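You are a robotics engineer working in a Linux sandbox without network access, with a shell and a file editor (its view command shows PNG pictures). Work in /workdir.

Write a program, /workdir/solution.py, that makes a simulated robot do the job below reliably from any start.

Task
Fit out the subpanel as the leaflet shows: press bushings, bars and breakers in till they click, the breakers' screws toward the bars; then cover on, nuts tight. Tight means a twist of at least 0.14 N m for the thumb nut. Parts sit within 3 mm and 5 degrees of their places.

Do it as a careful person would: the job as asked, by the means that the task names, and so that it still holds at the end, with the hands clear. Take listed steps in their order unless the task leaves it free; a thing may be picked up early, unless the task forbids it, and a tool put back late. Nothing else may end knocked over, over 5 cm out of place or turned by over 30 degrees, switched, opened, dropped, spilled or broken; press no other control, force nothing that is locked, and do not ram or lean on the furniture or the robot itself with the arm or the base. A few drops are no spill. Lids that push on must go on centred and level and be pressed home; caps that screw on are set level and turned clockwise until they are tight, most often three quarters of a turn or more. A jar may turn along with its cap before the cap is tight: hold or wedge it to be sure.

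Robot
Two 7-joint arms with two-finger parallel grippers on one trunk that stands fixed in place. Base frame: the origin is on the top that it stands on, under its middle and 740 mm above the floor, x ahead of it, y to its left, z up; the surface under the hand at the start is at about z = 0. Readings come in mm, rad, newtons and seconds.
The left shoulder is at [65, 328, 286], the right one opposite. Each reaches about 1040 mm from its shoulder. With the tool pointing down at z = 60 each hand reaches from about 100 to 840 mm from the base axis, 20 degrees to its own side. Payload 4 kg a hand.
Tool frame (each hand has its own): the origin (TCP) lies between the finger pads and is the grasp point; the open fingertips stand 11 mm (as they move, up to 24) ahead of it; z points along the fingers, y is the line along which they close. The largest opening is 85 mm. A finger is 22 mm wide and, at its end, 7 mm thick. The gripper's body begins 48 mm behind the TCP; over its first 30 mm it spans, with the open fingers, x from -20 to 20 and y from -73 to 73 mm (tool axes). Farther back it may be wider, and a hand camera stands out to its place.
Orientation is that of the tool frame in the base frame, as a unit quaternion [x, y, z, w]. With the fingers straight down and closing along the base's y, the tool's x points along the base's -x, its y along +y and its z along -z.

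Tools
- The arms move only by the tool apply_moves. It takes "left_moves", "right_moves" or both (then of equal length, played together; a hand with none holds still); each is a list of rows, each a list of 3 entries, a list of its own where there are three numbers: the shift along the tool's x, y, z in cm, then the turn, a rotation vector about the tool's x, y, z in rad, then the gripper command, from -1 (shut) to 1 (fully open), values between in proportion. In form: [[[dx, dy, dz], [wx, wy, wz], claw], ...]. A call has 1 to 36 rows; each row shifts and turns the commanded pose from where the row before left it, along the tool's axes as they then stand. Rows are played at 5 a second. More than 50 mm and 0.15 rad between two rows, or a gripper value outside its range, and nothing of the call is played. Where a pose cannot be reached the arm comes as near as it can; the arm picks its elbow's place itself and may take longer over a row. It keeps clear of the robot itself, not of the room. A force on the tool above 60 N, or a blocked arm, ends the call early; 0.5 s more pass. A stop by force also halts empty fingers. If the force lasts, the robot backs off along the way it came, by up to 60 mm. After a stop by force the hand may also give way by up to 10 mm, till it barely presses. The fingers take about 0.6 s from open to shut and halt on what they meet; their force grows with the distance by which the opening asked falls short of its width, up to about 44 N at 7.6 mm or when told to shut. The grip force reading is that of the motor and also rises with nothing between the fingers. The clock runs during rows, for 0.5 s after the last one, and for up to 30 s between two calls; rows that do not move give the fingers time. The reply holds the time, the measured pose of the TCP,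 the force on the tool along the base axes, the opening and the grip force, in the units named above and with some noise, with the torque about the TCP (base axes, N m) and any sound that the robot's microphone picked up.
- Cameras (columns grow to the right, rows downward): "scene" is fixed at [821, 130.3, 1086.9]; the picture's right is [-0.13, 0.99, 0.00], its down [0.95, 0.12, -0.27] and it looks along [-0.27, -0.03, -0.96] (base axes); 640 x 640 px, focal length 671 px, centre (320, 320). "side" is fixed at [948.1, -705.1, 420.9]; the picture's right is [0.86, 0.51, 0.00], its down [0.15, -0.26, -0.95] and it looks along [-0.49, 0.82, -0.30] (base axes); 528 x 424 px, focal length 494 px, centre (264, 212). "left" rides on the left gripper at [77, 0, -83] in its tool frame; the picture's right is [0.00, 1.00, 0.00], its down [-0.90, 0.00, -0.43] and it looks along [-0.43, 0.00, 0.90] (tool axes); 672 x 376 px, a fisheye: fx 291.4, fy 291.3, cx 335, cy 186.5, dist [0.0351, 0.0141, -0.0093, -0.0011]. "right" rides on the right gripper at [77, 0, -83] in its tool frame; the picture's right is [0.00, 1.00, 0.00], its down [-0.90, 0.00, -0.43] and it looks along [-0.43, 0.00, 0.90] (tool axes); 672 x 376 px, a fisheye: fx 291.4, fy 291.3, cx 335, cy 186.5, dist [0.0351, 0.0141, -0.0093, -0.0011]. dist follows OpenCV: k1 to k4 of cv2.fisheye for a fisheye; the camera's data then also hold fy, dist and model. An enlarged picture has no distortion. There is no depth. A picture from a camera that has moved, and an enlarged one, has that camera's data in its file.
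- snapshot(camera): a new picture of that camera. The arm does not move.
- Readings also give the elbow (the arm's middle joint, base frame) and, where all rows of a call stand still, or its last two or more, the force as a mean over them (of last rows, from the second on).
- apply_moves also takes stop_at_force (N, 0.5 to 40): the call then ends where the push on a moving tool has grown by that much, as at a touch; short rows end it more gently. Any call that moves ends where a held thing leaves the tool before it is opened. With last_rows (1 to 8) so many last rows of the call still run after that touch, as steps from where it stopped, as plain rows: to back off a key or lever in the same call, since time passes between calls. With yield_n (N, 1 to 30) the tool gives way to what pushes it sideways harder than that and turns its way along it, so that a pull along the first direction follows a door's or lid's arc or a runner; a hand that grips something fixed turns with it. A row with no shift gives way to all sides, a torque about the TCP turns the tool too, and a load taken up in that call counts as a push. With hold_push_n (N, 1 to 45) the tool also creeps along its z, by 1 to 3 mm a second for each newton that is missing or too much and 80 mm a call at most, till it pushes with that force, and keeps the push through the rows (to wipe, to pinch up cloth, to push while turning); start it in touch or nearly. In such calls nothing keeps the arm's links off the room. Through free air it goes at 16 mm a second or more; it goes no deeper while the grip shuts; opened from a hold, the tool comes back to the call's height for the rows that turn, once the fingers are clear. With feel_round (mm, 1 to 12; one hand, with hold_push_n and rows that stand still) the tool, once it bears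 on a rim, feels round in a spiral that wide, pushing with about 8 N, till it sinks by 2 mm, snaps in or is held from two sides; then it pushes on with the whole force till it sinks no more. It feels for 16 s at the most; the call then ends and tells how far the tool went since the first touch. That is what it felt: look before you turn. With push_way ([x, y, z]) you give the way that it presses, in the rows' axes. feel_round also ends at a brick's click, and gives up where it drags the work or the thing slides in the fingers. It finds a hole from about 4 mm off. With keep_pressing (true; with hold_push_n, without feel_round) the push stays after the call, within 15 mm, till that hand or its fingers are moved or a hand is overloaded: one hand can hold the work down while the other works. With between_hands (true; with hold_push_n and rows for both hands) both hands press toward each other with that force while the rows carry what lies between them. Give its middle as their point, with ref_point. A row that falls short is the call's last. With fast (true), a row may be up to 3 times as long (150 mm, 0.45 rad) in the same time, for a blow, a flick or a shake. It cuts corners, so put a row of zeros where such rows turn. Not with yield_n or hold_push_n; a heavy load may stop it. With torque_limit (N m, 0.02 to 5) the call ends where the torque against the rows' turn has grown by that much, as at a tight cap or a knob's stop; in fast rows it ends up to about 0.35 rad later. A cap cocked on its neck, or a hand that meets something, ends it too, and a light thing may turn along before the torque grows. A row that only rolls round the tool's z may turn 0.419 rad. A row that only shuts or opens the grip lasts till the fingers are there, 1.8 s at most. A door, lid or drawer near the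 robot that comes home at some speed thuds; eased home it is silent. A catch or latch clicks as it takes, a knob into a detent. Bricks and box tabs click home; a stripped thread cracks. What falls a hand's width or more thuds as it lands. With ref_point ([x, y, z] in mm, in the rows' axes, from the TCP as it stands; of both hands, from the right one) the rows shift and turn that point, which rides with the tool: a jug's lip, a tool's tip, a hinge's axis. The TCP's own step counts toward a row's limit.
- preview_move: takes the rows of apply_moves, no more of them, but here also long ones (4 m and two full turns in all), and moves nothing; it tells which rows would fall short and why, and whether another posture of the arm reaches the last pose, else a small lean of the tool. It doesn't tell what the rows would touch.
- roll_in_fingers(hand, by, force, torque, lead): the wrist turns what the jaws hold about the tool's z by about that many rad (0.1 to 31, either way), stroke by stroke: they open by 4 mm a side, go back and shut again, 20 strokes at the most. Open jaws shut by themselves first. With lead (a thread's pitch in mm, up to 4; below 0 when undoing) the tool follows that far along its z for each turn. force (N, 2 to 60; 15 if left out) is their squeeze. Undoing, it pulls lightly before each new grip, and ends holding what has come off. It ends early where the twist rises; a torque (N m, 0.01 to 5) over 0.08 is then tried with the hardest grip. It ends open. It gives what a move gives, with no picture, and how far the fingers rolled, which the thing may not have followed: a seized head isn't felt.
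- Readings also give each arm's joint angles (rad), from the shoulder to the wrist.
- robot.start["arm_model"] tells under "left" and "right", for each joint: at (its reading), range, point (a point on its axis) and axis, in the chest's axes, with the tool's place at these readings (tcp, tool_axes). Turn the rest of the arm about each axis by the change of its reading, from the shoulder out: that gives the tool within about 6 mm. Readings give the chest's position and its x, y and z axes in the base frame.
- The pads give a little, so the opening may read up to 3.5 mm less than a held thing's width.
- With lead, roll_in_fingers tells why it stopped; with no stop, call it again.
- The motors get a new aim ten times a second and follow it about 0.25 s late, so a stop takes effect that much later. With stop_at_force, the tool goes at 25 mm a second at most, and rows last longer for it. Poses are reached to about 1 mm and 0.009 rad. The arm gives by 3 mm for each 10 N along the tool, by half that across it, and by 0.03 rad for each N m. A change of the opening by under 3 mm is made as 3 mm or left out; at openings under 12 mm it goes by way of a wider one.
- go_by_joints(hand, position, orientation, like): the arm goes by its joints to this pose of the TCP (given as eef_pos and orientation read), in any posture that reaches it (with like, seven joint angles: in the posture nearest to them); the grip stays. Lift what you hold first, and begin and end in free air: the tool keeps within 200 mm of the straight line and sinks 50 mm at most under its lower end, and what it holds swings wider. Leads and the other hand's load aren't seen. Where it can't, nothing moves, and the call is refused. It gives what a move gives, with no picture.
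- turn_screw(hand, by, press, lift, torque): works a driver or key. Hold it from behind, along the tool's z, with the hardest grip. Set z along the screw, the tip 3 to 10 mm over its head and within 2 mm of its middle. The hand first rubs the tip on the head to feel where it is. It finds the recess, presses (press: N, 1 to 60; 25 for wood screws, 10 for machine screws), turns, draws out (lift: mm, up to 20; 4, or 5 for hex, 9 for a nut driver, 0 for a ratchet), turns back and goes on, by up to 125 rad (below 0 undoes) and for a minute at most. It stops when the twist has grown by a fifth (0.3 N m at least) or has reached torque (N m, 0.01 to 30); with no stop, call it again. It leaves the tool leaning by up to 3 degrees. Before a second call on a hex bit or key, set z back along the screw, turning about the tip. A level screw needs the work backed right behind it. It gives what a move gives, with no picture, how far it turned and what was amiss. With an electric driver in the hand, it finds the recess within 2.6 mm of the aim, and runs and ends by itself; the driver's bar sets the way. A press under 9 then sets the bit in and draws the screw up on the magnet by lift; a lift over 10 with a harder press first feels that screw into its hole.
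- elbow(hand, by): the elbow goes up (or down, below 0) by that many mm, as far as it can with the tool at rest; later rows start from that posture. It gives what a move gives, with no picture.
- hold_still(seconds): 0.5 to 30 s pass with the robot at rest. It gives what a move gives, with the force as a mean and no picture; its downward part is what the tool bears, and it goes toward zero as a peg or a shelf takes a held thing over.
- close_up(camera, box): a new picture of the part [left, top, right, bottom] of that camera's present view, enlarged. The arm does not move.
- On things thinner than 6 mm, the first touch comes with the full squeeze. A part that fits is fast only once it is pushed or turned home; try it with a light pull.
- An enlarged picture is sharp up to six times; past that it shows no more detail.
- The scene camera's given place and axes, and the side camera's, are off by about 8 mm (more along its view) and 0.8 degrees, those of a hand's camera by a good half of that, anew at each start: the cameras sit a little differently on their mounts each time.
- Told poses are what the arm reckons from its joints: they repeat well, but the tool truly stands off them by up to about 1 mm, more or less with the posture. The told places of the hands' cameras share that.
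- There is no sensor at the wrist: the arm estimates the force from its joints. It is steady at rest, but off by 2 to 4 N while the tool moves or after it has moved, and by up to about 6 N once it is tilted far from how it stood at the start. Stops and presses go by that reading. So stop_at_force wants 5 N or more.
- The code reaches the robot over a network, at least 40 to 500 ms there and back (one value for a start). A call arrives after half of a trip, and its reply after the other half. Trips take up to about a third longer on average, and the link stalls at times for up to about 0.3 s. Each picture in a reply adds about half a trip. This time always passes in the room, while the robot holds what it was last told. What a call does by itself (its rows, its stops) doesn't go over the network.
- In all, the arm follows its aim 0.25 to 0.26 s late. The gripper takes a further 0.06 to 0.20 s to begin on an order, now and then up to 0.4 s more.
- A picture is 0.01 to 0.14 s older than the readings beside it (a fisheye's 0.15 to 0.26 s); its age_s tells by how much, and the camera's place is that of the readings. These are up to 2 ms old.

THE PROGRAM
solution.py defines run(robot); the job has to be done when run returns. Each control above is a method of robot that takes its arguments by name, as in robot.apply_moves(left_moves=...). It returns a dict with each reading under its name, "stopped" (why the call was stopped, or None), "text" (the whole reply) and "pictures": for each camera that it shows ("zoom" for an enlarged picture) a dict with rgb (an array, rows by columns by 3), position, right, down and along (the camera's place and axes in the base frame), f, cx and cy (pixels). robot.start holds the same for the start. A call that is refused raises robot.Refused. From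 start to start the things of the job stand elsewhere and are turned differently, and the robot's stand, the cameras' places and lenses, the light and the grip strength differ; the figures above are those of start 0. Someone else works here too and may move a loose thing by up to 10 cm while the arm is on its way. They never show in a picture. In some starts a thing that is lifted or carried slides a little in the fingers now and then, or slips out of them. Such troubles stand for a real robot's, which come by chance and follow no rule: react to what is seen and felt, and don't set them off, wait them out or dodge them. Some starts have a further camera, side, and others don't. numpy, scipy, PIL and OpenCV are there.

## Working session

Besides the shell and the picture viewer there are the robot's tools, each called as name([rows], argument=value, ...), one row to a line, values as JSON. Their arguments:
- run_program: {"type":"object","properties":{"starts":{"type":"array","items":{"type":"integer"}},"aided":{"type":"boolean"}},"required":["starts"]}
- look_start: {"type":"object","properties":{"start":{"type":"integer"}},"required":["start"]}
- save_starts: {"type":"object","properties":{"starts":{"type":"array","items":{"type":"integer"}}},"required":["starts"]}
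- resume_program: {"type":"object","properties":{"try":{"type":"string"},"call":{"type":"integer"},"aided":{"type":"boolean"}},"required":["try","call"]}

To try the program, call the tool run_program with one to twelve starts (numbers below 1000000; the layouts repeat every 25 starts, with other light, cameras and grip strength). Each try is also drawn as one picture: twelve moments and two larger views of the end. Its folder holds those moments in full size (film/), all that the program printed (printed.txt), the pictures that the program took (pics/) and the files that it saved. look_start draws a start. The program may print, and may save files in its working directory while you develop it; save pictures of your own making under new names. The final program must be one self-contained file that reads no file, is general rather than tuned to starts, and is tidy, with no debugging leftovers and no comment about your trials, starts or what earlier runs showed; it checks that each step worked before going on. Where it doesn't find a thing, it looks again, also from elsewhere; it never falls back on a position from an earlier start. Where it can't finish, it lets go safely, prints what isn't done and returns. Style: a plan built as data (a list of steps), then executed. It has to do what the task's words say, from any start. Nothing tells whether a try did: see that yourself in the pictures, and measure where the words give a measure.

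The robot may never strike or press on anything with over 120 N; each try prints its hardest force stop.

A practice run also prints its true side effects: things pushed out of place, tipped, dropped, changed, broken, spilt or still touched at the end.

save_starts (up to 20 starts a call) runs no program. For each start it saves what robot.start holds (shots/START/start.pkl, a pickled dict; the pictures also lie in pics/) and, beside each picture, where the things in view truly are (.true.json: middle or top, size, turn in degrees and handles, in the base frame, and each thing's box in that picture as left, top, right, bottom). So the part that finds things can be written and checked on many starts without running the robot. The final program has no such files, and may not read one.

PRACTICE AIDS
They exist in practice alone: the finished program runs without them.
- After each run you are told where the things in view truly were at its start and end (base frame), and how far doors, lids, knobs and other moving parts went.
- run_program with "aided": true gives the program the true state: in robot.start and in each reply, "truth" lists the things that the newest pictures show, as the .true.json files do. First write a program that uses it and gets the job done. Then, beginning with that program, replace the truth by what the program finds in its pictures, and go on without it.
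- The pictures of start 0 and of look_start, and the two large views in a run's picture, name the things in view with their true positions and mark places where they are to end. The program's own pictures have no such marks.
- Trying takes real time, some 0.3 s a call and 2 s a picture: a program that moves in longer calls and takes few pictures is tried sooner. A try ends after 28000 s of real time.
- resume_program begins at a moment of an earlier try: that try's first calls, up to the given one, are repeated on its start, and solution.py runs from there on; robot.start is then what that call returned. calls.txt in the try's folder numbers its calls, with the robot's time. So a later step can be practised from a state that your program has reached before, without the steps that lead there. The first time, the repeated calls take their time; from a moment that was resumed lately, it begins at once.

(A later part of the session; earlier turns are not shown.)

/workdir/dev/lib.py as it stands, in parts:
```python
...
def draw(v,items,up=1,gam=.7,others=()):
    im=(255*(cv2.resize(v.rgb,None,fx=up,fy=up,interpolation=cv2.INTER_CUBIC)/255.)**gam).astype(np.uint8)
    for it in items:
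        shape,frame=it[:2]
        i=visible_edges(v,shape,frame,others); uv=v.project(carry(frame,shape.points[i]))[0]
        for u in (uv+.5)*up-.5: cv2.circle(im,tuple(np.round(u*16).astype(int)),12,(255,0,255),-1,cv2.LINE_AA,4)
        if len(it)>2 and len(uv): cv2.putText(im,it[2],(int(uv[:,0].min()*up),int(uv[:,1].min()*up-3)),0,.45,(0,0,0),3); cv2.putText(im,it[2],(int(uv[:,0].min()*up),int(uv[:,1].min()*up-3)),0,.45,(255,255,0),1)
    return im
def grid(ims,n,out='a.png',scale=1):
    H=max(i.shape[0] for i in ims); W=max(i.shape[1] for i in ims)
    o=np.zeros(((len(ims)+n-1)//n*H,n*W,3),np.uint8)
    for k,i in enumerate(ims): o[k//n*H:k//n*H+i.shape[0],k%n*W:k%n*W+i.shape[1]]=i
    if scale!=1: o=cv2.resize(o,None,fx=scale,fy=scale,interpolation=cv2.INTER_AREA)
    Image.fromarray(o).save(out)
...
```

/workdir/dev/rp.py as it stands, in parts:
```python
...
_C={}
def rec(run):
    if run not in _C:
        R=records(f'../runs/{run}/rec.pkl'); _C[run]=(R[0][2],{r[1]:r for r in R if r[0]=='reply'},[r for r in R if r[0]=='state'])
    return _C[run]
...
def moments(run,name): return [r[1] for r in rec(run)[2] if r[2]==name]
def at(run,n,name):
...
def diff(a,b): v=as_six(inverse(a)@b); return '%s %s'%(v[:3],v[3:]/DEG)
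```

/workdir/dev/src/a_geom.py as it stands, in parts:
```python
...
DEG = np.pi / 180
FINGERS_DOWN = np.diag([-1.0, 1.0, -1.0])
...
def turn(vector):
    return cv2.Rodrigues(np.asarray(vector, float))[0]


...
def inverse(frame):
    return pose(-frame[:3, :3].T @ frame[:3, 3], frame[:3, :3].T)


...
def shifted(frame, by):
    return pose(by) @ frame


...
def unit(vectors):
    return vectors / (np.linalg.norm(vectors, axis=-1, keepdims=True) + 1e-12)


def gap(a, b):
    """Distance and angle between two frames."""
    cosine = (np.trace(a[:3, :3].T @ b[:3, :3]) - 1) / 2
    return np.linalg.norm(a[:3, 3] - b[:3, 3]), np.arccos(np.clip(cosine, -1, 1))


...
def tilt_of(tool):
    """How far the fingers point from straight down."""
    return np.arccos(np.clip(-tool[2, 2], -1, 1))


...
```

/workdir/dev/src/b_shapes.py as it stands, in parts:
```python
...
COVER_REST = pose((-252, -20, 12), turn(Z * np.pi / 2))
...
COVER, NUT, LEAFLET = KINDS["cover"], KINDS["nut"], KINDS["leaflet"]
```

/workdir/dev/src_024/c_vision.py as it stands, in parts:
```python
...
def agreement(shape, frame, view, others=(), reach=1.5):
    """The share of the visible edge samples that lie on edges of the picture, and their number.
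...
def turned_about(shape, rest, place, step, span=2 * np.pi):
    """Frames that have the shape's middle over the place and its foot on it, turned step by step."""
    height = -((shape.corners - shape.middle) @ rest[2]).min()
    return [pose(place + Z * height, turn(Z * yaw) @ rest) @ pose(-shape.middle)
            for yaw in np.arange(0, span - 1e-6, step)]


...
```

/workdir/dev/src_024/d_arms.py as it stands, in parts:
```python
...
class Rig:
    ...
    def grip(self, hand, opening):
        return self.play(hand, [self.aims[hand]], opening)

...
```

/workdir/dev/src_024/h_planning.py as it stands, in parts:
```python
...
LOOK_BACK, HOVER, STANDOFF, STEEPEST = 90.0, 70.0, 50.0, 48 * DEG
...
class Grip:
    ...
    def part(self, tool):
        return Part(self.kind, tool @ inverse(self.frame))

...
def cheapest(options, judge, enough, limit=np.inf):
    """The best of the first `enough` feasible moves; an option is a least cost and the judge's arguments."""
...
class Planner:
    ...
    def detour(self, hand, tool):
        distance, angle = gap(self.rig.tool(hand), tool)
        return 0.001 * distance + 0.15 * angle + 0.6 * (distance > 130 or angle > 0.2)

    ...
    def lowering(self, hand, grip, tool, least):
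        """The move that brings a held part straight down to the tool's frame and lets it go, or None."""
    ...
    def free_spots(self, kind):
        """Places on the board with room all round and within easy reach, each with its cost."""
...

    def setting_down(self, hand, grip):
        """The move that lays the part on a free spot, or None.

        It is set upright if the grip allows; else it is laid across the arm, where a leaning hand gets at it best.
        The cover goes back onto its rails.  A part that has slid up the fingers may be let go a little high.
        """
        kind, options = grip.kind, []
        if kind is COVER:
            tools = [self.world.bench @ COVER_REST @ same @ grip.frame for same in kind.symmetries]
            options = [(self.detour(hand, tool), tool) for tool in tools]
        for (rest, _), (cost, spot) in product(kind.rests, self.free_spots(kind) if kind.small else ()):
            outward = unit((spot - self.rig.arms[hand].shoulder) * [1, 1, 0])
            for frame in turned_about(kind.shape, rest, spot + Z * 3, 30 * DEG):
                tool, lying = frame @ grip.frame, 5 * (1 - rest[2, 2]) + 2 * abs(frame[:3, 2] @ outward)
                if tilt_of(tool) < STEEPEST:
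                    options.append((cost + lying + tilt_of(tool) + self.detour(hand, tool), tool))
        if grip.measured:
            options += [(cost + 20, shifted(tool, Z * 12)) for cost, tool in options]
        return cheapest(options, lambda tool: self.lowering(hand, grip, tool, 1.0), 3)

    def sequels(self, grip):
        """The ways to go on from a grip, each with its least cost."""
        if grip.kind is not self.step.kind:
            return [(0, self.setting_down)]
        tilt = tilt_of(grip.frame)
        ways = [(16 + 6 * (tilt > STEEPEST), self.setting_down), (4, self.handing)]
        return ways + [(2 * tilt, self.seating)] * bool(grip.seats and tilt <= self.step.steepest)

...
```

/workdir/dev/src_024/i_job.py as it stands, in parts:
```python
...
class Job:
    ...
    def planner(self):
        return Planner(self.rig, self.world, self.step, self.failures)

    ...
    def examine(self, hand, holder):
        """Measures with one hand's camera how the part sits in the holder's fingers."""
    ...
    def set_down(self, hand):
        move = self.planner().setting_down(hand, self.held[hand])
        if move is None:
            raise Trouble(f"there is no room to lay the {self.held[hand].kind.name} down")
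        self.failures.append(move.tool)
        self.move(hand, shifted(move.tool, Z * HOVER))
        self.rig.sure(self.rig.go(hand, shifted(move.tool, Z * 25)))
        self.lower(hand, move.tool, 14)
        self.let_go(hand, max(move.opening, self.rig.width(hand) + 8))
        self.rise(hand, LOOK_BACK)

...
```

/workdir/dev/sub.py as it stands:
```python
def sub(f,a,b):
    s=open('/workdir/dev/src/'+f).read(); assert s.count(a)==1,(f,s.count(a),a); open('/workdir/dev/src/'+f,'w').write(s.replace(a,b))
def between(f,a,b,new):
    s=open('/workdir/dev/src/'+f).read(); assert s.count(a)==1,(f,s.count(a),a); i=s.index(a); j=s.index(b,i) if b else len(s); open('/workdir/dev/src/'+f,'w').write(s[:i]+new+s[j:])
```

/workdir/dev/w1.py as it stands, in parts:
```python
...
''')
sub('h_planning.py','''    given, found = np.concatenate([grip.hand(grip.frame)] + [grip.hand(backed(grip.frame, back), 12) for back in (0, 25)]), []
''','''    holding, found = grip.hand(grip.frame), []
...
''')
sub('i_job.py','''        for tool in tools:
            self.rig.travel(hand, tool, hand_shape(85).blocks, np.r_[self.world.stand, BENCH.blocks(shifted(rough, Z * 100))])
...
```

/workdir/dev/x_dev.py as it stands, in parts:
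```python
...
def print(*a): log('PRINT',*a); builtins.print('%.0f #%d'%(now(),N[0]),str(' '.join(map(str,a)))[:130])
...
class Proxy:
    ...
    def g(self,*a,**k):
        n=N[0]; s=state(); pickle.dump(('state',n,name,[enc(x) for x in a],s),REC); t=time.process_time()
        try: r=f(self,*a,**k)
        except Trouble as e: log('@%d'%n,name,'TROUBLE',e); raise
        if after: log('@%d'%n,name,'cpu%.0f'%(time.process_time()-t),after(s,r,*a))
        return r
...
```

View /workdir/dev/a.png

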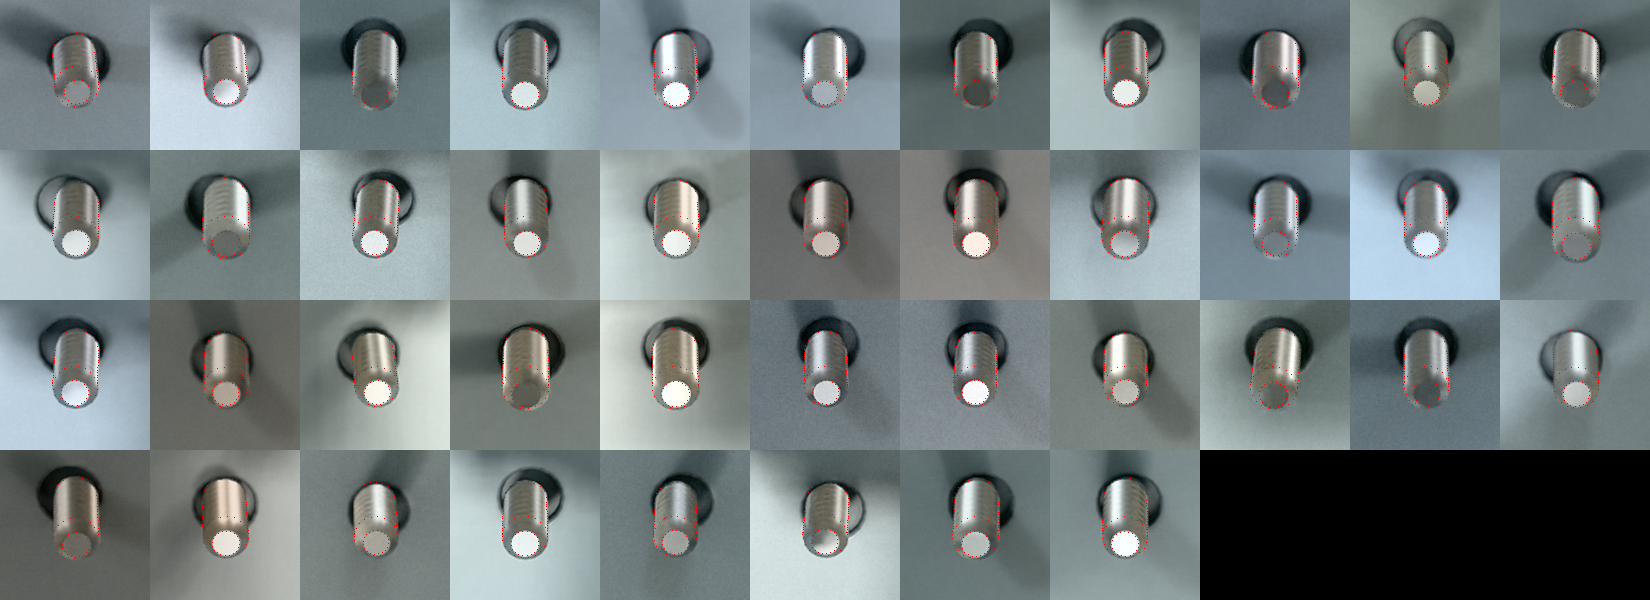

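```bash
cd /workdir/dev; rm studs.pkl; python - <<'E'
from sub import *
between('h_planning.py','    def setting_down(self, hand, grip):','    def sequels','''    def setting_down(self, hand, grip, anyhow=False):
        """The move that lays the part on a free spot, or None.

        It is set upright if the grip allows; else it is laid across the arm, where a leaning hand gets at it best.
        The cover goes back onto its rails.  With `anyhow` the part may at last be let go a little high, or tilted.
        """
        kind, options = grip.kind, []
        rests = [(5 * (1 - rest[2, 2]), rest) for rest, _ in kind.rests]
        for way in (0 * Z, X, Y, -X, -Y) * anyhow:
            rest = turn(way * 40 * DEG) @ FINGERS_DOWN @ grip.frame[:3, :3].T
            rests.append((35 + np.ptp(kind.shape.corners @ rest[2]) / 4, rest))
        if kind is COVER:
            tools = [self.world.bench @ COVER_REST @ same @ grip.frame for same in kind.symmetries]
            options = [(self.detour(hand, tool), tool) for tool in tools]
        for (least, rest), (cost, spot) in product(rests, self.free_spots(kind) if kind.small else ()):
            outward = unit((spot - self.rig.arms[hand].shoulder) * [1, 1, 0])
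            for frame in turned_about(kind.shape, rest, spot + Z * 3, 30 * DEG):
                tool, lying = frame @ grip.frame, least + 2 * abs(frame[:3, 2] @ outward)
                if tilt_of(tool) < STEEPEST:
                    options.append((cost + lying + tilt_of(tool) + self.detour(hand, tool), tool))
        options += [(cost + 20, shifted(tool, Z * 12)) for cost, tool in options * anyhow]
        return cheapest(options, lambda tool: self.lowering(hand, grip, tool, 1.0), 3)

''')
sub('i_job.py','move = self.planner().setting_down(hand, self.held[hand])','move = self.planner().setting_down(hand, self.held[hand], anyhow=True)')
E
cat > t74.py <<'E'
from rp import *
from rp import _C
import re
for run in sorted(r for r in os.listdir('../runs') if re.match('02[234]',r)):
  for n in sorted(set(moments(run,'set_down')))[:3]:
    j=at(run,n,'set_down'); hand=j.args[0]; t=time.time(); g=j.held[hand]
    m=j.planner().setting_down(hand,g,True)
    print(run,n,g.kind.name,None if m is None else ('cost %.1f tilt %.0f'%(m.cost,tilt_of(m.tool)/DEG),g.part(m.tool).frame[2,:3],g.part(m.tool).middle),'%.1fs'%(time.time()-t))
  _C.clear()
E
OMP_NUM_THREADS=1 python t74.py; cat x_dev.py; cat r65.sh rf.sh
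```

```text
022_start14 266 neutral bar ('cost 1.0 tilt 0', array([0., 0., 1.]), array([603.4, 440.2,  27.3])) 0.0s
022_start14 963 nut ('cost 6.5 tilt 15', array([1., 0., 0.]), array([503.6, 379.8,  27.2])) 0.1s
022_start14 983 nut ('cost 2.0 tilt 45', array([0., 0., 1.]), array([423.6, 399.5,  22.5])) 0.1s
022_start15 631 ground bar ('cost 1.9 tilt 21', array([ 0., -0.,  1.]), array([ 527.4, -117.4,   27.3])) 0.1s
022_start20 424 20 A breaker ('cost 1.4 tilt 30', array([0., 0., 1.]), array([524.5, 260. ,  49.6])) 0.1s
023_start12 489 20 A breaker ('cost 3.0 tilt 45', array([-0.,  0.,  1.]), array([484.1, 158.6,  49.7])) 0.1s
023_start12 537 15 A breaker ('cost 8.4 tilt 30', array([1., 0., 0.]), array([370.9, 271.6,  29.1])) 0.1s
023_start16 207 ground bar ('cost 7.6 tilt 16', array([-0. ,  1. , -0.1]), array([ 469.7, -173.4,   23.9])) 0.1s
023_start16 670 nut ('cost 1.0 tilt 15', array([0., 0., 1.]), array([611.6, 137.5,  22.5])) 0.1s
023_start17 479 20 A breaker ('cost 1.4 tilt 30', array([0., 0., 1.]), array([570. , 265.2,  49.6])) 0.1s
023_start2 710 cover ('cost 1.1 tilt 0', array([ 0., -0.,  1.]), array([ 283.9, -146.4,   36. ])) 0.0s
023_start23 214 20 A breaker ('cost 7.2 tilt 0', array([1., 0., 0.]), array([ 469.5, -175. ,   29.1])) 0.0s
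023_start3 652 cover ('cost 1.2 tilt 1', array([-0., -0.,  1.]), array([ 452.5, -201.4,   36. ])) 0.0s
023_start9 582 nut ('cost 10.9 tilt 0', array([-0.,  0., -1.]), array([604.8, 160.1,  22.5])) 0.1s
024_start25 189 neutral bar ('cost 47.9 tilt 0', array([ 0.3, -0. , -1. ]), array([606.9, 258.3,  39.1])) 0.0s
024_start25 190 neutral bar ('cost 47.9 tilt 0', array([ 0.3, -0. , -1. ]), array([606.9, 258.3,  39.1])) 0.0s
024_start25 191 neutral bar ('cost 47.9 tilt 0', array([ 0.3, -0. , -1. ]), array([606.9, 258.3,  39.1])) 0.0s
024_start26 399 60 A breaker ('cost 2.0 tilt 1', array([-0.,  0.,  1.]), array([583.1,  61.4,  49.6])) 0.0s
024_start26 593 20 A breaker ('cost 7.9 tilt 30', array([ 1., -0.,  0.]), array([583.1,  61.4,  29.1])) 0.1s
024_start30 220 ground bar ('cost 1.6 tilt 30', array([ 0., -0.,  1.]), array([583.9, -59.7,  27.3])) 0.1s
024_start30 609 20 A breaker ('cost 7.9 tilt 0', array([1., 0., 0.]), array([554.5, 194.8,  29.1])) 0.1s
024_start32 378 20 A breaker ('cost 5.9 tilt 0', array([1., 0., 0.]), array([484.9, 319.2,  29.1])) 0.1s
024_start41 455 20 A breaker ('cost 1.4 tilt 30', array([0., 0., 1.]), array([569.1, 264.3,  49.6])) 0.1s
024_start41 607 nut ('cost 1.0 tilt 15', array([ 0., -0.,  1.]), array([611.6, 137. ,  22.5])) 0.1s
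024_start45 264 20 A breaker ('cost 1.4 tilt 30', array([0., 0., 1.]), array([506.5, 260. ,  49.6])) 0.1s
# ---- dev hooks
import sys, time, pickle, traceback, builtins
np.set_printoptions(precision=1,suppress=True,linewidth=200)
LOG=open('log.txt','w',buffering=1); REC=open('rec.pkl','wb'); JOB=[None]; N=[0]; T0=time.time()
def log(*a): builtins.print(*a,file=LOG)
def now(): return JOB[0].rig.reading['time_s'] if JOB[0] else 0
def print(*a): log('PRINT',*a); builtins.print('%.0f #%d'%(now(),N[0]),str(' '.join(map(str,a)))[:130])
def slim(x): return {k:({c:{a:b for a,b in p.items() if a!='rgb'} for c,p in v.items()} if k=='pictures' else v) for k,v in x.items()}
class Proxy:
    def __init__(s,r): s.r=r; s.start=r.start; s.Refused=r.Refused; pickle.dump(('start',0,r.start),REC)
    def __getattr__(s,name):
        def f(**k):
            N[0]+=1
            try: x=getattr(s.r,name)(**k)
            except s.Refused as e: log('  #%d REFUSED'%N[0],name,e); raise
            pickle.dump(('reply',N[0],name,slim(x),k),REC); REC.flush()
            h='left' if 'left_moves' in k else 'right' if 'right_moves' in k else k.get('hand')
            if h:
                ex=[l for l in x['text'].splitlines() if not l.startswith(('left','right','chest','time_s','truth','stops so'))]
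                o={a:b for a,b in k.items() if a in('stop_at_force','hold_push_n','feel_round','by','torque_limit')}
                log('  #%d %.0f %s %s n%d'%(N[0],x['time_s'],h[0],name[:5],len(k.get(h+'_moves',[]))),o or '',np.array(x[h+'_eef_pos']),'F',np.array(x[h+'_contact_force']),'w',x[h+'_grip_width'],' | '.join(ex).replace('the force on the tool changed by as much as asked','touch')[:200])
            return x
        return f
def state():
    j=JOB[0]; W=j.world
    return dict(loose=[(p.kind.name,p.frame,p.score) for p in W.loose],ghosts=[g.middle for g in W.ghosts],before=[(k.name,getattr(v,'n',0),[p.frame for p in ps]) for k,(v,ps) in W.before.items()],overview=getattr(W.overview,'n',0),leads=[(p.kind.name,p.frame,p.score) for p in W.leads],lifted=[k.name for k in W.lifted],unfound={k.name:n for k,n in j.unfound.items()},clicks=j.rig.clicks,seats=[(k.name,s) for k,s in W.seats],panel=W.panel,bench=W.bench,mounts=dict(j.cameras.mounts),
      held={h:(g.kind.name,g.frame,g.width,g.seats) for h,g in j.held.items()},step=j.step and j.step.name,failures=list(j.failures),asked=dict(j.rig.asked),reading=slim(j.rig.reading))
def show(p):
    f=inverse(JOB[0].world.bench)@p.frame
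    return '%s %s up%s yaw%.0f s%.2f'%(p.kind.name[:6],p.middle.round(),(10*f[2,:3]).round().astype(int),heading(f[:3,0])/DEG,p.score)
def enc(a):
    return ('part',JOB[0].world.loose.index(a)) if isinstance(a,Part) and a in JOB[0].world.loose else ('lead',a.kind.name,a.frame,a.score) if isinstance(a,Part) else ('kind',a.name) if isinstance(a,Kind) else a if isinstance(a,(str,tuple,float,int)) else None
def hook(cls,name,after=None):
    f=getattr(cls,name)
    def g(self,*a,**k):
        n=N[0]; s=state(); pickle.dump(('state',n,name,[enc(x) for x in a],s),REC); t=time.process_time()
        try: r=f(self,*a,**k)
        except Trouble as e: log('@%d'%n,name,'TROUBLE',e); raise
        if after: log('@%d'%n,name,'cpu%.0f'%(time.process_time()-t),after(s,r,*a))
        return r
    setattr(cls,name,g)
def diff(a,b): v=as_six(inverse(a)@b); return '%s %s'%(v[:3],v[3:]/DEG)
def a_survey(s,r):
    W=JOB[0].world; old=[f for _,f,_ in s['loose']]; new=[p for p in W.loose if not any(gap(p.frame,f)[0]<1e-6 for f in old)]
    gone=[show(Part(KINDS[n],f,c)) for n,f,c in s['loose'] if not any(gap(p.frame,f)[0]<1e-6 for p in W.loose)]
    return 'missing %s'%[k.name for k in KINDS.values() if W.missing(k)>0]+''.join('\n      new '+show(p) for p in new)+''.join('\n      gone '+p for p in gone)
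hook(World,'survey',a_survey)
hook(World,'inspect',lambda s,r,h,p:show(p)+' moved '+diff(s['loose'][JOB[0].world.loose.index(p)][1],p.frame))
hook(World,'measure_panel',lambda s,r,*a:diff(JOB[0].world.bench,JOB[0].world.panel))
hook(World,'measure_row',lambda s,r,*a:diff(JOB[0].world.bench,JOB[0].world.panel))
hook(World,'measure_stud',lambda s,r,*a:diff(JOB[0].world.bench,JOB[0].world.panel))
hook(Job,'examine',lambda s,r,h,k:'s%.2f %s %s'%(r.score,JOB[0].held[k].kind.name,diff(inverse(s['held'][k][1]),inverse(JOB[0].held[k].frame))))
hook(Job,'in_place',lambda s,r,h,p,*a:'%s %s'%(r,diff(JOB[0].world.panel@JOB[0].step.seat,p.frame)))
hook(Job,'lower',lambda s,r,h,t,b:'%.1f'%JOB[0].height_over(h,t))
hook(World,'discover',lambda s,r,h,p:'lead '+show(p)+' -> '+'; '.join(show(q)+'*'*(q in JOB[0].world.loose) for q in r))
hook(World,'hints',lambda s,r,k:'; '.join(map(show,r)))
hook(Job,'hunt',lambda s,r,K:' '.join('%s:%d'%(k.name,JOB[0].world.missing(k)) for k in K))
hook(Job,'retake',lambda s,r:r and 'RETAKEN')
hook(Planner,'next_pick',lambda s,m:m and '%s w%d tilt%.0f cost%.1f %s'%(m.hand,m.grip.width,tilt_of(m.tool)/DEG,m.cost,show(m.part)))
hook(Job,'let_go',lambda s,r,*a:'off '+diff(JOB[0].world.panel@JOB[0].step.seat,pose(r.frame[:3,3],JOB[0].world.panel[:3,:3]))[:-16])
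_ov=Cameras.overview
def overview(self): v=_ov(self); v.n=N[0]; return v
Cameras.overview=overview
hook(World,'changes',lambda s,r,k:'; '.join(map(show,r)))
_al=Cameras.align
def align(self,h,a,b): r=_al(self,h,a,b); log('align',h,len(b),as_six(self.mounts[h])*[1,1,1,1e3,1e3,1e3],r[:3,3]); return r
Cameras.align=align
for _n in('hand_over','set_down','recover','bring_home'): hook(Job,_n)
_init=Job.__init__
def init(self,r): _init(self,r); JOB[0]=self
Job.__init__=init
_fit=Job.fit_part
def fit_part(self,st): log('=== %s at %.0f s, #%d, real %.0f'%(st.name,now(),N[0],time.time()-T0)); pickle.dump(('state',N[0],'step',[st.name],state()),REC); _fit(self,st)
Job.fit_part=fit_part
_run=run
def run(robot):
    try: _run(Proxy(robot))
    except Exception: log(traceback.format_exc()); builtins.print(traceback.format_exc()[-500:])
    REC.flush()
(OMP_NUM_THREADS=1 python t65.py $1_a.pkl '02(3|2_start(2|14))' $2 & OMP_NUM_THREADS=1 python t65.py $1_b.pkl '02[4-9]' $2; wait)
python - $1 <<'E'
import pickle,sys,numpy as np
np.set_printoptions(precision=1,suppress=True)
O={**pickle.load(open(sys.argv[1]+'_a.pkl','rb')),**pickle.load(open(sys.argv[1]+'_b.pkl','rb'))}
for k in sorted({o['kind'] for o in O.values()}):
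    g=[o for o in O.values() if o['kind']==k and o['true'] and not o['bad']]; s=[o['score'] for o in g]
    print(k,'good',len(g),'score p5/50',np.percentile(s,[5,50]).round(2).tolist(),'cpu %.1f'%np.mean([o['cpu'] for o in g]),'bad',sum(o['kind']==k and bool(o['true']) and o['bad'] for o in O.values()),'| none there:',sorted(round(float(o['belief']),2) for o in O.values() if o['kind']==k and not o['true'])[-4:])
for key,o in O.items():
    if o['true'] and o['bad']: print(key[0][2:],key[1],o['what'][:3],o['true'][:4],o['kind'][:4],o['e'],'tilt %d/%d s%.2f'%(o['tilt'],o['tt'],o['score']))
E
f(){ for i in $*; do OMP_NUM_THREADS=1 timeout 130 python fake.py $i 2>&1 | sed -E 's/bushing\[[^;]*t0\][^;]*; //g; s/thumb n\[. w20 t0\][^;]*; //g; s/[0-9]+ A br\[. w44 t0\][^;]*; //g'; done; }
f $1 > o1.txt & f $2 > o2.txt; wait; cat o1.txt o2.txt
```

```bash
cd /workdir/dev; cat src/f_finding.py
```

```text
# ---------------------------------------------------------------- finding parts

HUES = {"red": (0, 0.5), "coral": (-33, 0.33), "orange": (-42, 0.45), "brass": (-75, 0.3),
        "green": (-152, 0.2), "blue": (132, 0.28)}
SHADES = {"black": (-3, -0.35), "grey": (-0.7, 0.2), "white": (0, 2), "silver": (-0.6, 2),
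          "dull": (-3, -0.1)}
LEANS = [turn(16 * DEG * (np.cos(way) * X + np.sin(way) * Y)) for way in np.arange(8) * np.pi / 4]
FAMILIES = sorted({kind.shape: [other for other in KINDS.values() if other.shape is kind.shape]
                   for kind in KINDS.values()}.values(), key=lambda kinds: -kinds[0].shape.radius)


@dataclass(eq=False)
class Part:
    kind: Kind
    frame: np.ndarray
    score: float = 0.0

    @property
    def middle(self):
        return carry(self.frame, self.kind.shape.middle)

    @property
    def corners(self):
        return carry(self.frame, self.kind.shape.corners)

    @property
    def blocks(self):
        return self.kind.shape.blocks(self.frame)

    @property
    def screen(self):
        return self.kind.shape, self.frame, 0.5

    def distance(self, other):
        return distances(self.blocks, other.blocks).min()

    def keep_face(self, earlier):
        """Takes a part that looks the same both ways up to lie as it was last known to."""
        if self.kind.reversible and self.frame[:3, 2] @ earlier.frame[:3, 2] < 0:
            self.frame = self.frame @ self.kind.flip

    def update(self, seen):
        seen.keep_face(self)
        self.kind, self.frame, self.score = seen.kind, seen.frame, seen.score

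    def is_near(self, other, within):
        return np.linalg.norm(self.middle - other.middle) < within

    def lies_on(self, seat, within):
        """Whether the part stands as it would on the seat, and no farther off than this."""
        distance, angle = min((gap(self.frame @ same, seat) for same in self.kind.symmetries), key=lambda each: each[1])
        return distance < within and angle < (12 if self.kind.round else 5) * DEG


def likeness(colour, tones):
    """How well each tone matches the colour, from 0 to 1."""
    chroma = np.hypot(tones[:, 0], tones[:, 1])
    if colour in HUES:
        hue, least = HUES[colour]
        off = np.angle((tones[:, 0] + 1j * tones[:, 1]) * np.exp(-1j * hue * DEG))
        return np.exp(-(off / (30 * DEG)) ** 4) / (1 + (0.75 * least / (chroma + 1e-6)) ** 6)
    low, high = SHADES[colour]
    off = np.maximum(0, np.maximum(low - tones[:, 2], tones[:, 2] - high))
    return np.exp(-(off / 0.4) ** 2) / (1 + (chroma / 0.25) ** 6)


def judged(kinds, frame, view, others):
    """A part of each of the kinds, which share one shape, scored by its edges and its colours.

    Where two kinds fit about equally well, neither counts fully.
    """
    shape = kinds[0].shape
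    edges, count = agreement(shape, frame, view, others, 1.5 * shape.grain)
    edges *= min(1, 2.5 * count / (1 + len(shape.edges_seen_from(carry(inverse(frame), view.frame[:3, 3])))))
    labels, tones = patch_tones(view, shape, frame, others)
    scores = []
    for kind in kinds:
        score = edges
        for label, colour in kind.colours.items():
            found = np.sort(likeness(colour, tones[labels == label]))
            match = (found[len(found) // 3:].sum() + 0.25) / (len(found) - len(found) // 3 + 0.3)
            score *= 1 - (0.15 if label == "metal" else 0.6) * (1 - match)
        scores.append(score)
    doubt = 0.88 if sum(score > 0.9 * max(scores) for score in scores) > 1 else 1
    return [Part(kind, frame, score * doubt) for kind, score in zip(kinds, scores)]


def find_panel(view):
    """The panel's rough frame in a picture of the whole bench."""
    shape, centre = PANEL.shape, np.array([450, 0, BOARD_TOP])
    peaks = search(view, shape, turned_about(shape, UPRIGHT, centre, 4 * DEG), pose(centre + Z * 25), 300, 3, 6)
    frames = [fit(shape, frame, view, (8, 6, 5, 4, 3, 3, 3), (30, 30, 0.1, 0.01, 0.01, 0.2)) for _, frame in peaks]
    return ranked(judged([PANEL], frame, view, [])[0] for frame in frames)[0].frame


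def family(kind):
    return next(kinds for kinds in FAMILIES if kind in kinds)


def likeliest(parts, before, worth=lambda part: part.score):
    """The best of the parts, where one like the earlier sighting is given the benefit of the doubt."""
    return max(parts, key=lambda part: worth(part) * (1.2 if part.kind is before.kind else 1)
               * (1.1 if gap(part.frame, before.frame)[1] < 1 else 1))


def ranked(parts):
    return sorted(parts, key=lambda part: -part.score)


def distinct(parts, count):
    """The likeliest of the parts that lie in different places."""
    chosen = []
    for part in ranked(parts):
        if not any(part.is_near(other, 0.6 * part.kind.shape.radius) for other in chosen):
            chosen.append(part)
    return chosen[:count]


def levelled(kind, frame):
    """The frame tipped into the nearest of the kind's rests."""
    up = max((frame[:3, :3] @ rest[2] for rest, _ in kind.rests), key=lambda way: way[2])
    if kind.round and abs(frame[2, 2]) < 0.7:
        up = unit(Z - frame[:3, 2] * frame[2, 2])
    middle = carry(frame, kind.shape.middle)
    return pose(middle, turn(swing_between(up, Z))) @ pose(-middle) @ frame


def clearance(kind, frame, floor):
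    corners = carry(frame, kind.shape.corners)
    return (corners[:, 2] - floor(kind, corners)).min()


def grounded(kind, frame, view, floor):
    """The frame, slid along the line of sight until the thing rests on the floor."""
    sight = unit(carry(frame, kind.shape.middle) - view.frame[:3, 3])
    return shifted(frame, sight * clearance(kind, frame, floor) / -sight[2])


def supported(part, floor, others):
    """Whether the part could stay as it lies: on its own footing, or at a step or another thing."""
    points = carry(part.frame, part.kind.shape.points)
    below = floor(part.kind, points)
    footing = points[points[:, 2] - below < 3] - part.middle
    if np.ptp(below) > 0 or (len(footing) and (footing @ circle(0, 0, 1, 0, 16).T).max(0).min() > 1):
        return True
    return any(distances(part.blocks, shape.blocks(frame)).min() < 3 for shape, frame, _ in others)


def polished(kinds, frame, view, floor, others, lean):
    """Parts of these kinds, fitted from the frame on; `lean` tells how freely they may tilt."""
    kind, shape, close = kinds[0], kinds[0].shape, view.camera in HANDS

    def fitted(start, reaches):
        rise = 8
        if not close or clearance(kind, start, floor) < 4:
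            start, rise = grounded(kind, start, view, floor), 0.3
        return fit(shape, start, view, np.multiply(reaches, shape.grain), (10, 10, rise, lean, lean, 0.2), others)

    frame, parts = fitted(fitted(frame, (4, 4, 3)), (3, 3, 2)), []
    if kind.reversible and frame[2, 2] < -0.3:
        frame = frame @ kind.flip
    for twin in [np.eye(4), *kind.twins]:
        parts += judged(kinds, fitted(frame @ twin, (2.5, 2, 1.5, 1.2)), view, others)
    for part in parts:
        oddities = int(clearance(kind, part.frame, floor) > 4) + (not supported(part, floor, others))
        part.score *= (1 - lean * (0.25 if close else 0.7)) * 0.85 ** oddities
    return parts


def refined(kinds, rough, view, floor, others, reach=12):
    """Parts of these kinds that the view shows near a rough frame, the likeliest first."""
    kind, shape, close = kinds[0], kinds[0].shape, view.camera in HANDS
    middle, level = carry(rough, shape.middle), levelled(kind, rough)

    def starts(frame, tilts):
        yaws = (0,) if kind.round else np.array([-5, 0, 5]) * shape.grain / shape.radius
        turned = [pose(middle, tilt @ turn(Z * yaw)) @ pose(-middle) @ frame for tilt, yaw in product(tilts, yaws)]
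        offsets = (-15, 0, 15) if close else (0,)
        guesses = [moved for guess in turned for moved in nearer_and_farther(view, shape, guess, offsets)]
        return [found for _, found in search(view, shape, guesses, pose(middle), reach, 1.5 * shape.grain, 1)]

    trials = [(frame, 0.002) for frame in starts(level, [UPRIGHT]) + [level] * close]
    if kind.leans or gap(level, rough)[1] > 0.05:
        trials += [(frame, 0.15) for frame in starts(level, LEANS) + starts(rough, [UPRIGHT]) + [rough] * close]
    return ranked(part for frame, lean in trials for part in polished(kinds, frame, view, floor, others, lean))


def rolled(part, view, floor, others):
    """Parts that lie along the same line as this slender one, on each of its rests."""
    kind, shape, line, parts = part.kind, part.kind.shape, turn(Z * heading(part.frame[:3, 0])), []
    for rest, span in kind.rests:
        for yaw in np.arange(0, span - 1e-6, np.pi):
            level = grounded(kind, pose(part.middle, line @ turn(Z * yaw) @ rest) @ pose(-shape.middle), view, floor)
            starts = [shifted(level, line @ (x, y, 0)) for x, y in product((-4, 0, 4), (-8, -4, -2, 0, 2, 4, 8))]
            _, best = best_fit(shape, starts, view, (3, 2, 1.5), (10, 10, 0.3, 0.002, 0.002, 0.1), others=others)
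            parts += polished([kind], best, view, floor, others, 0.002)
    return parts


def sightings(kinds, areas, floor, others, count):
    """Likely parts of these kinds, the likeliest first.  An area is a view, a frame on the board and a reach."""
    kind, shape, peaks = kinds[0], kinds[0].shape, []
    for view, centre, reach in areas:
        place = np.r_[centre[:2, 3], floor(kind, centre[:3, 3])]
        guesses = [frame for rest, span in kind.rests[:None if kind.leans else 1]
                   for frame in turned_about(shape, centre[:3, :3] @ rest, place, 6 * shape.grain / shape.radius, span)]
        plane = pose(carry(guesses[-1], shape.middle), centre[:3, :3])
        for score, frame in search(view, shape, guesses, plane, reach, 2 * shape.grain, count):
            peaks.append((score + max(part.score for part in judged(kinds, frame, view, others)), frame, view))
    chosen = []
    for _, frame, view in sorted(peaks, key=lambda peak: -peak[0]):
        middle = carry(frame, shape.middle)
        near = sum(np.linalg.norm(carry(other, shape.middle) - middle) < 0.5 * shape.radius for other, _ in chosen)
        if len(chosen) < count and near < 2 + kind.leans:
            chosen.append((frame, view))
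    return ranked(part for frame, view in chosen for part in refined(kinds, frame, view, floor, others))


def tumbled(kinds, windows, floor, others, count):
    """Parts of these kinds that lie in any way at all, the likeliest first.  A window is a view and a point."""
    kind, shape = kinds[0], kinds[0].shape
    peaks = [(score, frame, view) for view, centre in windows
             for score, frame in search_all_ways(view, shape, kind.round, centre)]
    fitted = []
    for _, frame, view in sorted(peaks, key=lambda peak: -peak[0])[:12 * count]:
        spread = (10, 10, 8 if view.camera in HANDS else 1, 0.2, 0.2, 0.2)
        frame = fit(shape, frame, view, np.multiply((0.14, 0.1, 0.07), shape.radius), spread, others)
        fitted.append((max(part.score for part in judged(kinds, frame, view, others)), frame, view))
    chosen = []
    for _, frame, view in sorted(fitted, key=lambda each: -each[0]):
        if len(chosen) < count and all(gap(frame, other)[0] > 8 or gap(frame, other)[1] > 0.25 for other, _ in chosen):
            chosen.append((frame, view))
    starts = [(start, view) for frame, view in chosen
              for start in [grounded(kind, frame, view, floor)] + [frame] * (view.camera in HANDS)]
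    return ranked(part for frame, view in starts for part in polished(kinds, frame, view, floor, others, 0.15))


def slid(shape, guesses, view, reach, count):
    """The guesses, slid across the line of sight to where they match best."""
    plane = pose(carry(guesses[0], shape.middle), view.frame[:3, :3] @ FINGERS_DOWN)
    return [frame for _, frame in search(view, shape, guesses, plane, reach, 0.8 * shape.grain ** 3, count)]


def in_fingers(expected, tool, pads, view, own):
    """The part as the view shows it between the pads, where it may have slid and swivelled."""
    kind, shape = expected.kind, expected.kind.shape
    angles = (0, -0.1, 0.1, -0.2, 0.2, -0.35, 0.35)
    side = 0.7 if own else 3
    spread = (5, side, 4, 0.02 * side, 0.15 if kind.leans and kind.small else 0.04, 0.02 * side)
    best = partial(best_fit, shape, view=view, reaches=(3, 3, 2, 2, 1.5, 1, 0.8), spread=spread,
                   expected=expected.frame, axes=tool[:3, :3])
    guesses = [nudged(expected.frame, pads, np.r_[0 * Z, tool[:3, 1] * angle]) for angle in angles]
    guesses += [shifted(expected.frame, tool[:3, 2] * by) for by in (6, 12)]
    _, frame = best(guesses[:3] + [frame for guess in guesses for frame in slid(shape, [guess], view, 12, 2)])
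    if kind.leans:
        _, frame = best([shifted(frame, tool[:3, 0] * by) for by in (0, -3, 3, -6, 6)])
    twins = [frame] + [fit(shape, frame @ twin, view, (1.5, 1), spread, axes=tool[:3, :3]) for twin in kind.twins]
    return likeliest([part for twin in twins for part in judged(family(kind), twin, view, [])], expected)


def near_seat(kind, seat, view, others):
    """The part as the view shows it on or beside its seat."""
    starts = [seat] + slid(kind.shape, [seat], view, 12, 2)
    _, frame = best_fit(kind.shape, starts, view, (3, 3, 2, 2, 1.5, 1), (5, 5, 2, 0.05, 0.05, 0.05),
                        others=others, expected=seat)
    return judged([kind], frame, view, others)[0]
```

```bash
cd /workdir/dev; time bash r65.sh n4 2>&1 | tail -40
```

```text
Still running in the background as job /tmp/bash_jobs.1000/fbb1f72c4bdd (pid 11071).
```

```bash
cd /workdir/dev; cat t47.py; cat > t75.py <<'E'
# bars in the fingers / on the seat: new fit against the fit made at the time
from rp import *
from rp import _C
import re
for run in sorted(r for r in os.listdir('../runs') if re.match(sys.argv[1],r)):
  S=rec(run)[2]
  for i,r in enumerate(S):
    if r[2]=='examine' and 'bar' in (r[4]['step'] or ''):
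      n=r[1]; j=at(run,n,'examine'); hand,holder=j.args[:2]
      if 'bar' not in j.held[holder].kind.name: continue
      nxt=S[i+1][4]['held'].get(holder); old=j.held[holder].frame
      try: seen=j.examine(hand,holder)
      except (Trouble,AssertionError) as e: print(run,n,'T',e); continue
      new=j.held[holder].frame
      d=gap(inverse(nxt[1]),inverse(new)) if nxt else (0,0)
      print(run[2:],n,seen.kind.name[:4],'own' if hand==holder else 'oth','s%.2f'%seen.score,'%.1f %.1f'%(d[0],d[1]/DEG),'***' if d[0]>0.8 else '')
  _C.clear()
E
(OMP_NUM_THREADS=1 python t75.py 023 > o1.txt & OMP_NUM_THREADS=1 python t75.py 024 > o2.txt; wait); cat o1.txt o2.txt | awk '{printf "%s | ", $0; if (NR%4==0) print ""}'
```

```text
"""first survey on recorded pictures, against the truth"""
from rp import *
import rp
def first_views(run):
    if run.startswith('012'):
        M,P=pickle.load(open(f'../runs/{run}/cal.pkl','rb')); D=[d for d in records(f'../runs/{run}/data.pkl') if isinstance(d,dict) and d.get('cam')=='scene']
        vs=[view_of(d,M) for d in D]; i=int(run.split('start')[1]); j=Job(type('R',(),dict(start=start(i)))); j.cameras.mounts.update(M); j.world.panel=j.world.bench=P
        ov=[v for v in vs if v.focal<900][-1]; return j,ov,[v for v in vs[-16:] if v.focal>900],truth(i)
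    n=moments(run,'survey')[0]; j=at(run,n,'survey'); R=rec(run)[1]; vs=[]; T={}
    for k in range(n+1,n+40):
        p=R[k][3].get('pictures')
        if not p: break
        vs.append(View('scene',list(reply(run,k)['pictures'].values())[0],j.cameras.mounts)); pass
    T={tuple(t['centre']):t for k in range(1,n+12) for t in R[k][3].get('truth',[])}
    return j,[v for v in vs if v.focal<900][0],[v for v in vs if v.focal>900],list(T.values())
NAME={'bushing':'bushing','nut':'nut','neutral bar':'neutral','ground bar':'ground','60 A breaker':'double','30 A breaker':'white','20 A breaker':'grey','15 A breaker':'black s','cover':'cover','tray':'tray','leaflet':'leaflet'}
if __name__=='__main__':
  for run in sys.argv[1:]:
    try: j,ov,vs,T=first_views(run)
    except Exception as e: print(run,'skip',repr(e)); continue
    W=j.world; j.cameras.overview=lambda:ov
    j.cameras.look=lambda c,pts:min(vs,key=lambda v:np.linalg.norm(v.project(pts)[0].mean(0)-v.size/2))
    t=time.time(); W.survey(); o=[]
    for p in W.loose:
        d=min([np.linalg.norm(p.middle-t_['centre']) for t_ in T if NAME[p.kind.name] in t_['name']]+[99])
        if p.kind.name=='tray': o.append('tray %.2f %s'%(p.score,carry(inverse(W.bench),p.middle).round()[:2]))
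        elif p.kind is LEAFLET: o.append('leaf %.2f %.0f'%(p.score,d))
        elif d>6 and T: o.append('WRONG %s %.2f %.0f'%(p.kind.name,p.score,d))
    dist=lambda p:min([np.linalg.norm(p.middle-t_['centre']) for t_ in T if NAME[p.kind.name] in t_['name']]+[99])
    print(run,[x for x in o if 'WRONG' in x],'; '.join('%s x%d: %s'%(k.name[:7],W.missing(k),' '.join('%.2f/%.0f'%(p.score,dist(p)) for p in W.leads_to(k))) for k in KINDS.values() if W.missing(k)),flush=True); rp._C.clear()
3_start12 184 neut oth s0.67 0.0 0.0  | 3_start12 195 neut own s0.83 0.3 0.3  | 3_start12 231 grou oth s0.91 0.0 0.0  | 3_start12 240 grou own s0.90 0.1 0.1  | 
3_start13 155 neut oth s0.82 0.0 0.0  | 3_start13 164 neut own s0.84 0.1 0.3  | 3_start13 200 grou oth s0.93 0.0 0.0  | 3_start13 209 grou own s0.89 0.4 0.2  | 
3_start14 158 neut oth s0.81 0.0 0.0  | 3_start14 170 neut own s0.86 0.5 0.6  | 3_start14 201 grou oth s0.92 0.0 0.0  | 3_start14 211 grou own s0.87 0.1 0.1  | 
3_start15 172 neut oth s0.82 0.0 0.0  | 3_start15 182 neut own s0.87 0.3 0.2  | 3_start15 214 grou own s0.90 0.1 0.2  | 3_start16 164 neut oth s0.81 0.0 0.0  | 
3_start16 176 neut own s0.77 1.4 1.3 *** | 3_start16 238 grou oth s0.85 0.0 0.0  | 3_start16 251 grou own s0.83 0.6 0.5  | 3_start16 254 grou own s0.92 0.2 0.2  | 
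3_start17 172 neut oth s0.81 0.0 0.0  | 3_start17 182 neut own s0.88 0.2 0.2  | 3_start17 219 grou oth s0.91 0.0 0.0  | 3_start17 229 grou own s0.90 0.1 0.1  | 
3_start2 168 neut oth s0.81 0.0 0.0  | 3_start2 179 neut own s0.86 0.4 0.4  | 3_start2 211 grou oth s0.86 0.0 0.0  | 3_start2 221 grou own s0.84 3.7 3.9 *** | 
3_start22 195 neut oth s0.81 0.0 0.0  | 3_start22 204 neut own s0.86 0.1 0.1  | 3_start23 171 neut oth s0.82 0.0 0.0  | 3_start23 183 neut own s0.86 0.3 0.4  | 
3_start24 147 neut oth s0.81 0.0 0.0  | 3_start24 159 neut own s0.87 0.4 0.4  | 3_start3 171 neut oth s0.83 0.0 0.0  | 3_start3 183 neut own s0.82 0.1 0.1  | 
3_start3 243 grou oth s0.85 0.0 0.0  | 3_start3 253 grou own s0.92 0.3 0.3  | 3_start9 151 neut own s0.84 0.3 0.2  | 3_start9 155 neut own s0.86 0.4 0.6  | 
3_start9 196 grou oth s0.84 0.2 0.3  | 3_start9 198 grou oth s0.85 0.0 0.0  | 3_start9 208 grou own s0.90 0.1 0.0  | 4_start25 175 neut oth s0.56 18.4 8.1 *** | 
4_start25 177 neut oth s0.43 3.3 7.2 *** | 4_start26 294 neut oth s0.80 0.0 0.0  | 4_start26 307 neut own s0.87 0.1 0.2  | 4_start26 342 grou oth s0.82 0.4 1.7  | 
4_start26 344 grou oth s0.84 0.0 0.0  | 4_start26 353 grou own s0.88 0.2 0.2  | 4_start27 167 neut oth s0.80 0.0 0.0  | 4_start27 179 neut own s0.81 0.2 0.6  | 
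4_start27 238 grou oth s0.86 0.0 0.0  | 4_start27 250 grou own s0.92 0.1 0.1  | 4_start29 184 neut oth s0.79 0.0 0.0  | 4_start29 196 neut own s0.87 0.2 0.2  | 
4_start29 234 grou oth s0.86 0.0 0.0  | 4_start29 247 grou own s0.92 0.0 0.1  | 4_start30 170 neut oth s0.81 0.0 0.0  | 4_start30 181 neut own s0.85 0.2 0.1  | 
4_start30 250 grou own s0.89 0.1 0.3  | 4_start31 192 neut own s0.88 0.3 0.4  | 4_start31 231 grou oth s0.85 0.0 0.0  | 4_start31 244 grou own s0.88 0.2 0.1  | 
4_start32 144 neut own s0.80 0.3 0.2  | 4_start32 177 grou oth s0.86 0.0 0.0  | 4_start32 187 grou own s0.92 0.9 0.2 *** | 4_start41 180 neut oth s0.81 0.0 0.0  | 
4_start41 192 neut own s0.82 0.1 0.1  | 4_start41 225 grou oth s0.85 0.0 0.0  | 4_start41 236 grou own s0.88 0.3 0.4  | 4_start45 145 neut own s0.74 0.3 0.3  | 
4_start45 183 grou oth s0.86 0.0 0.0  | 4_start45 192 grou own s0.91 0.1 0.1  | 4_start47 163 neut oth s0.83 0.0 0.0  | 4_start47 174 neut own s0.90 0.1 0.2  | 
4_start47 209 grou oth s0.86 0.0 0.0  | 4_start47 220 grou own s0.91 0.2 0.2  | 4_start48 160 neut oth s0.81 0.0 0.0  | 4_start48 172 neut own s0.86 0.2 0.2  | 
4_start48 178 neut own s0.86 0.4 0.6  | 4_start48 214 grou oth s0.86 0.0 0.0  | 4_start48 228 grou own s0.90 0.5 0.3  | 4_start49 160 neut oth s0.79 0.0 0.0  | 
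4_start49 170 neut own s0.86 0.3 0.3  | 4_start49 201 grou oth s0.85 0.0 0.0  | 4_start49 214 grou own s0.88 0.1 0.0  | 
```

```bash
cd /workdir/dev; grep -A14 '^@221 exam' ../runs/023_start2/log.txt | cut -c1-200; grep -A14 '^@176 exam' ../runs/023_start16/log.txt | cut -c1-200; cat > t76.py <<'E'
from rp import *
ims=[]
for run,n in (('023_start2',221),('023_start16',176)):
    S=rec(run)[2]; i=[i for i,r in enumerate(S) if r[1]==n and r[2]=='examine'][0]
    j=at(run,n,'examine'); hand,holder=j.args[:2]; tool=j.rig.tool(holder); e=j.held[holder].part(tool)
    seen=j.examine(hand,holder); old=tool@inverse(S[i+1][4]['held'][holder][1]); v=j.views[-1]
    print(diff(e.frame,old),diff(e.frame,seen.frame),agreement(seen.kind.shape,old,v),agreement(seen.kind.shape,seen.frame,v))
    ims+=[draw(v,[(seen.kind.shape,f)]) for f in (old,seen.frame)]
grid(ims,2,scale=0.9)
E
OMP_NUM_THREADS=1 python t76.py; cat /tmp/bash_jobs.1000/fbb1f72c4bdd/stdout
```

```text
@221 examine cpu0 s0.85 ground bar [-3.   0.2 -3.4] [ 0.3  5.1 -0. ]
@222 measure_panel cpu0 [1.  0.3 0.8] [-0.   0.1  0.1]
  #224 446 r apply n1  [540.8  40.8 129.9] F [ 1.4 -0.2 -2.5] w 12.5 
  #225 449 r apply n12 {'stop_at_force': 10} [541.   41.5  71.4] F [ 2.1 -1.3  1. ] w 12.5 
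  #226 450 r apply n1  [541.9  40.7  72. ] F [ 1.3 -1.9  0.4] w 12.5 
  #227 452 r apply n8 {'stop_at_force': 7} [541.5  40.3  62.1] F [ 0.9 -2.6  1.2] w 12.5 stopped in row 8 (right hand): the force on the tool changed by as much as was asked; the commanded pose now li
@226 lower cpu0 2.4
  #228 454 r apply n4 {'hold_push_n': 15} [541.2  40.1  60.9] F [-4.6 -6.1 11.8] w 12.5 
  #229 456 r apply n4 {'hold_push_n': 24} [541.2  40.1  60.7] F [-9.1 -7.8 24. ] w 12.5 
  #230 457 r apply n4 {'hold_push_n': 32} [541.1  40.1  57.8] F [-12.3 -10.5  32.8] w 12.5 
  #231 458 r apply n1  [540.4  40.   57. ] F [-6.3 -3.9 16.1] w 12.5 
  #232 459 r apply n1  [540.3  39.9  57. ] F [-3.6 -2.   8.2] w 12.5 
  #233 460 r apply n1  [540.3  39.9  57.1] F [-3.  -1.7  6.6] w 12.5 
  #234 462 r apply n1  [540.4  39.7  58. ] F [ 2.2 -0.3  0.1] w 18.3 
@230 let_go cpu0 off [-1.8 -0.1 
@176 examine cpu0 s0.78 neutral bar [ 1.  -0.1  0.9] [-0.   0.4 -0.4]
@177 measure_panel cpu0 [ 0.8 -0.3  0.4] [-0.2 -0.2 -0.3]
  #179 299 r apply n1  [438.9 -60.3 130.3] F [ 1.1 -1.2 -0.3] w 12.3 
  #180 302 r apply n12 {'stop_at_force': 10} [439.  -60.1  72. ] F [ 1.4 -2.  -2.5] w 12.3 
  #181 303 r apply n1  [439.2 -60.2  72.5] F [ 1.3 -2.1 -2.5] w 12.3 
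  #182 305 r apply n8 {'stop_at_force': 7} [440.7 -59.9  63.5] F [ 0.6 -1.5 -1.2] w 12.3 stopped in row 7 (right hand): the force on the tool changed by as much as was asked; the commanded pose now li
@181 lower cpu0 2.6
  #183 307 r apply n4 {'hold_push_n': 15} [440.9 -59.8  63.2] F [-2.9 -3.  15.9] w 12.3 
  #184 308 r apply n4 {'hold_push_n': 24} [440.8 -59.8  63.1] F [-4.8 -4.5 23.8] w 12.3 
  #185 309 r apply n4 {'hold_push_n': 32} [440.8 -59.4  59.3] F [-6.3 -5.3 30. ] w 12.3 heard: snap
  #186 310 r apply n1  [440.8 -59.3  59.3] F [-1.3 -1.4  9.8] w 12.3 
  #187 311 r apply n1  [440.8 -59.3  59.3] F [-0.9 -1.1  8.1] w 12.3 
  #188 312 r apply n1  [440.8 -59.3  59.3] F [ 0.2 -0.3  4. ] w 12.3 
  #189 313 r apply n1  [440.7 -59.4  59.1] F [ 0.6 -0.2 -2. ] w 22.4 
@185 let_go cpu0 off [ 1.3 -0.2 
[-3.   0.2 -3.4] [ 0.3  5.1 -0. ] [ 0.5  0.4 -2.6] [-0.1  1.3 -0.4] (np.float64(0.8283786405137288), 195) (np.float64(0.8570062310810787), 204)
[ 1.  -0.1  0.9] [-0.   0.4 -0.4] [ 1.  -0.1  2.3] [ 0.1  1.7 -0.3] (np.float64(0.8663567761021806), 232) (np.float64(0.8631965785324868), 232)
```

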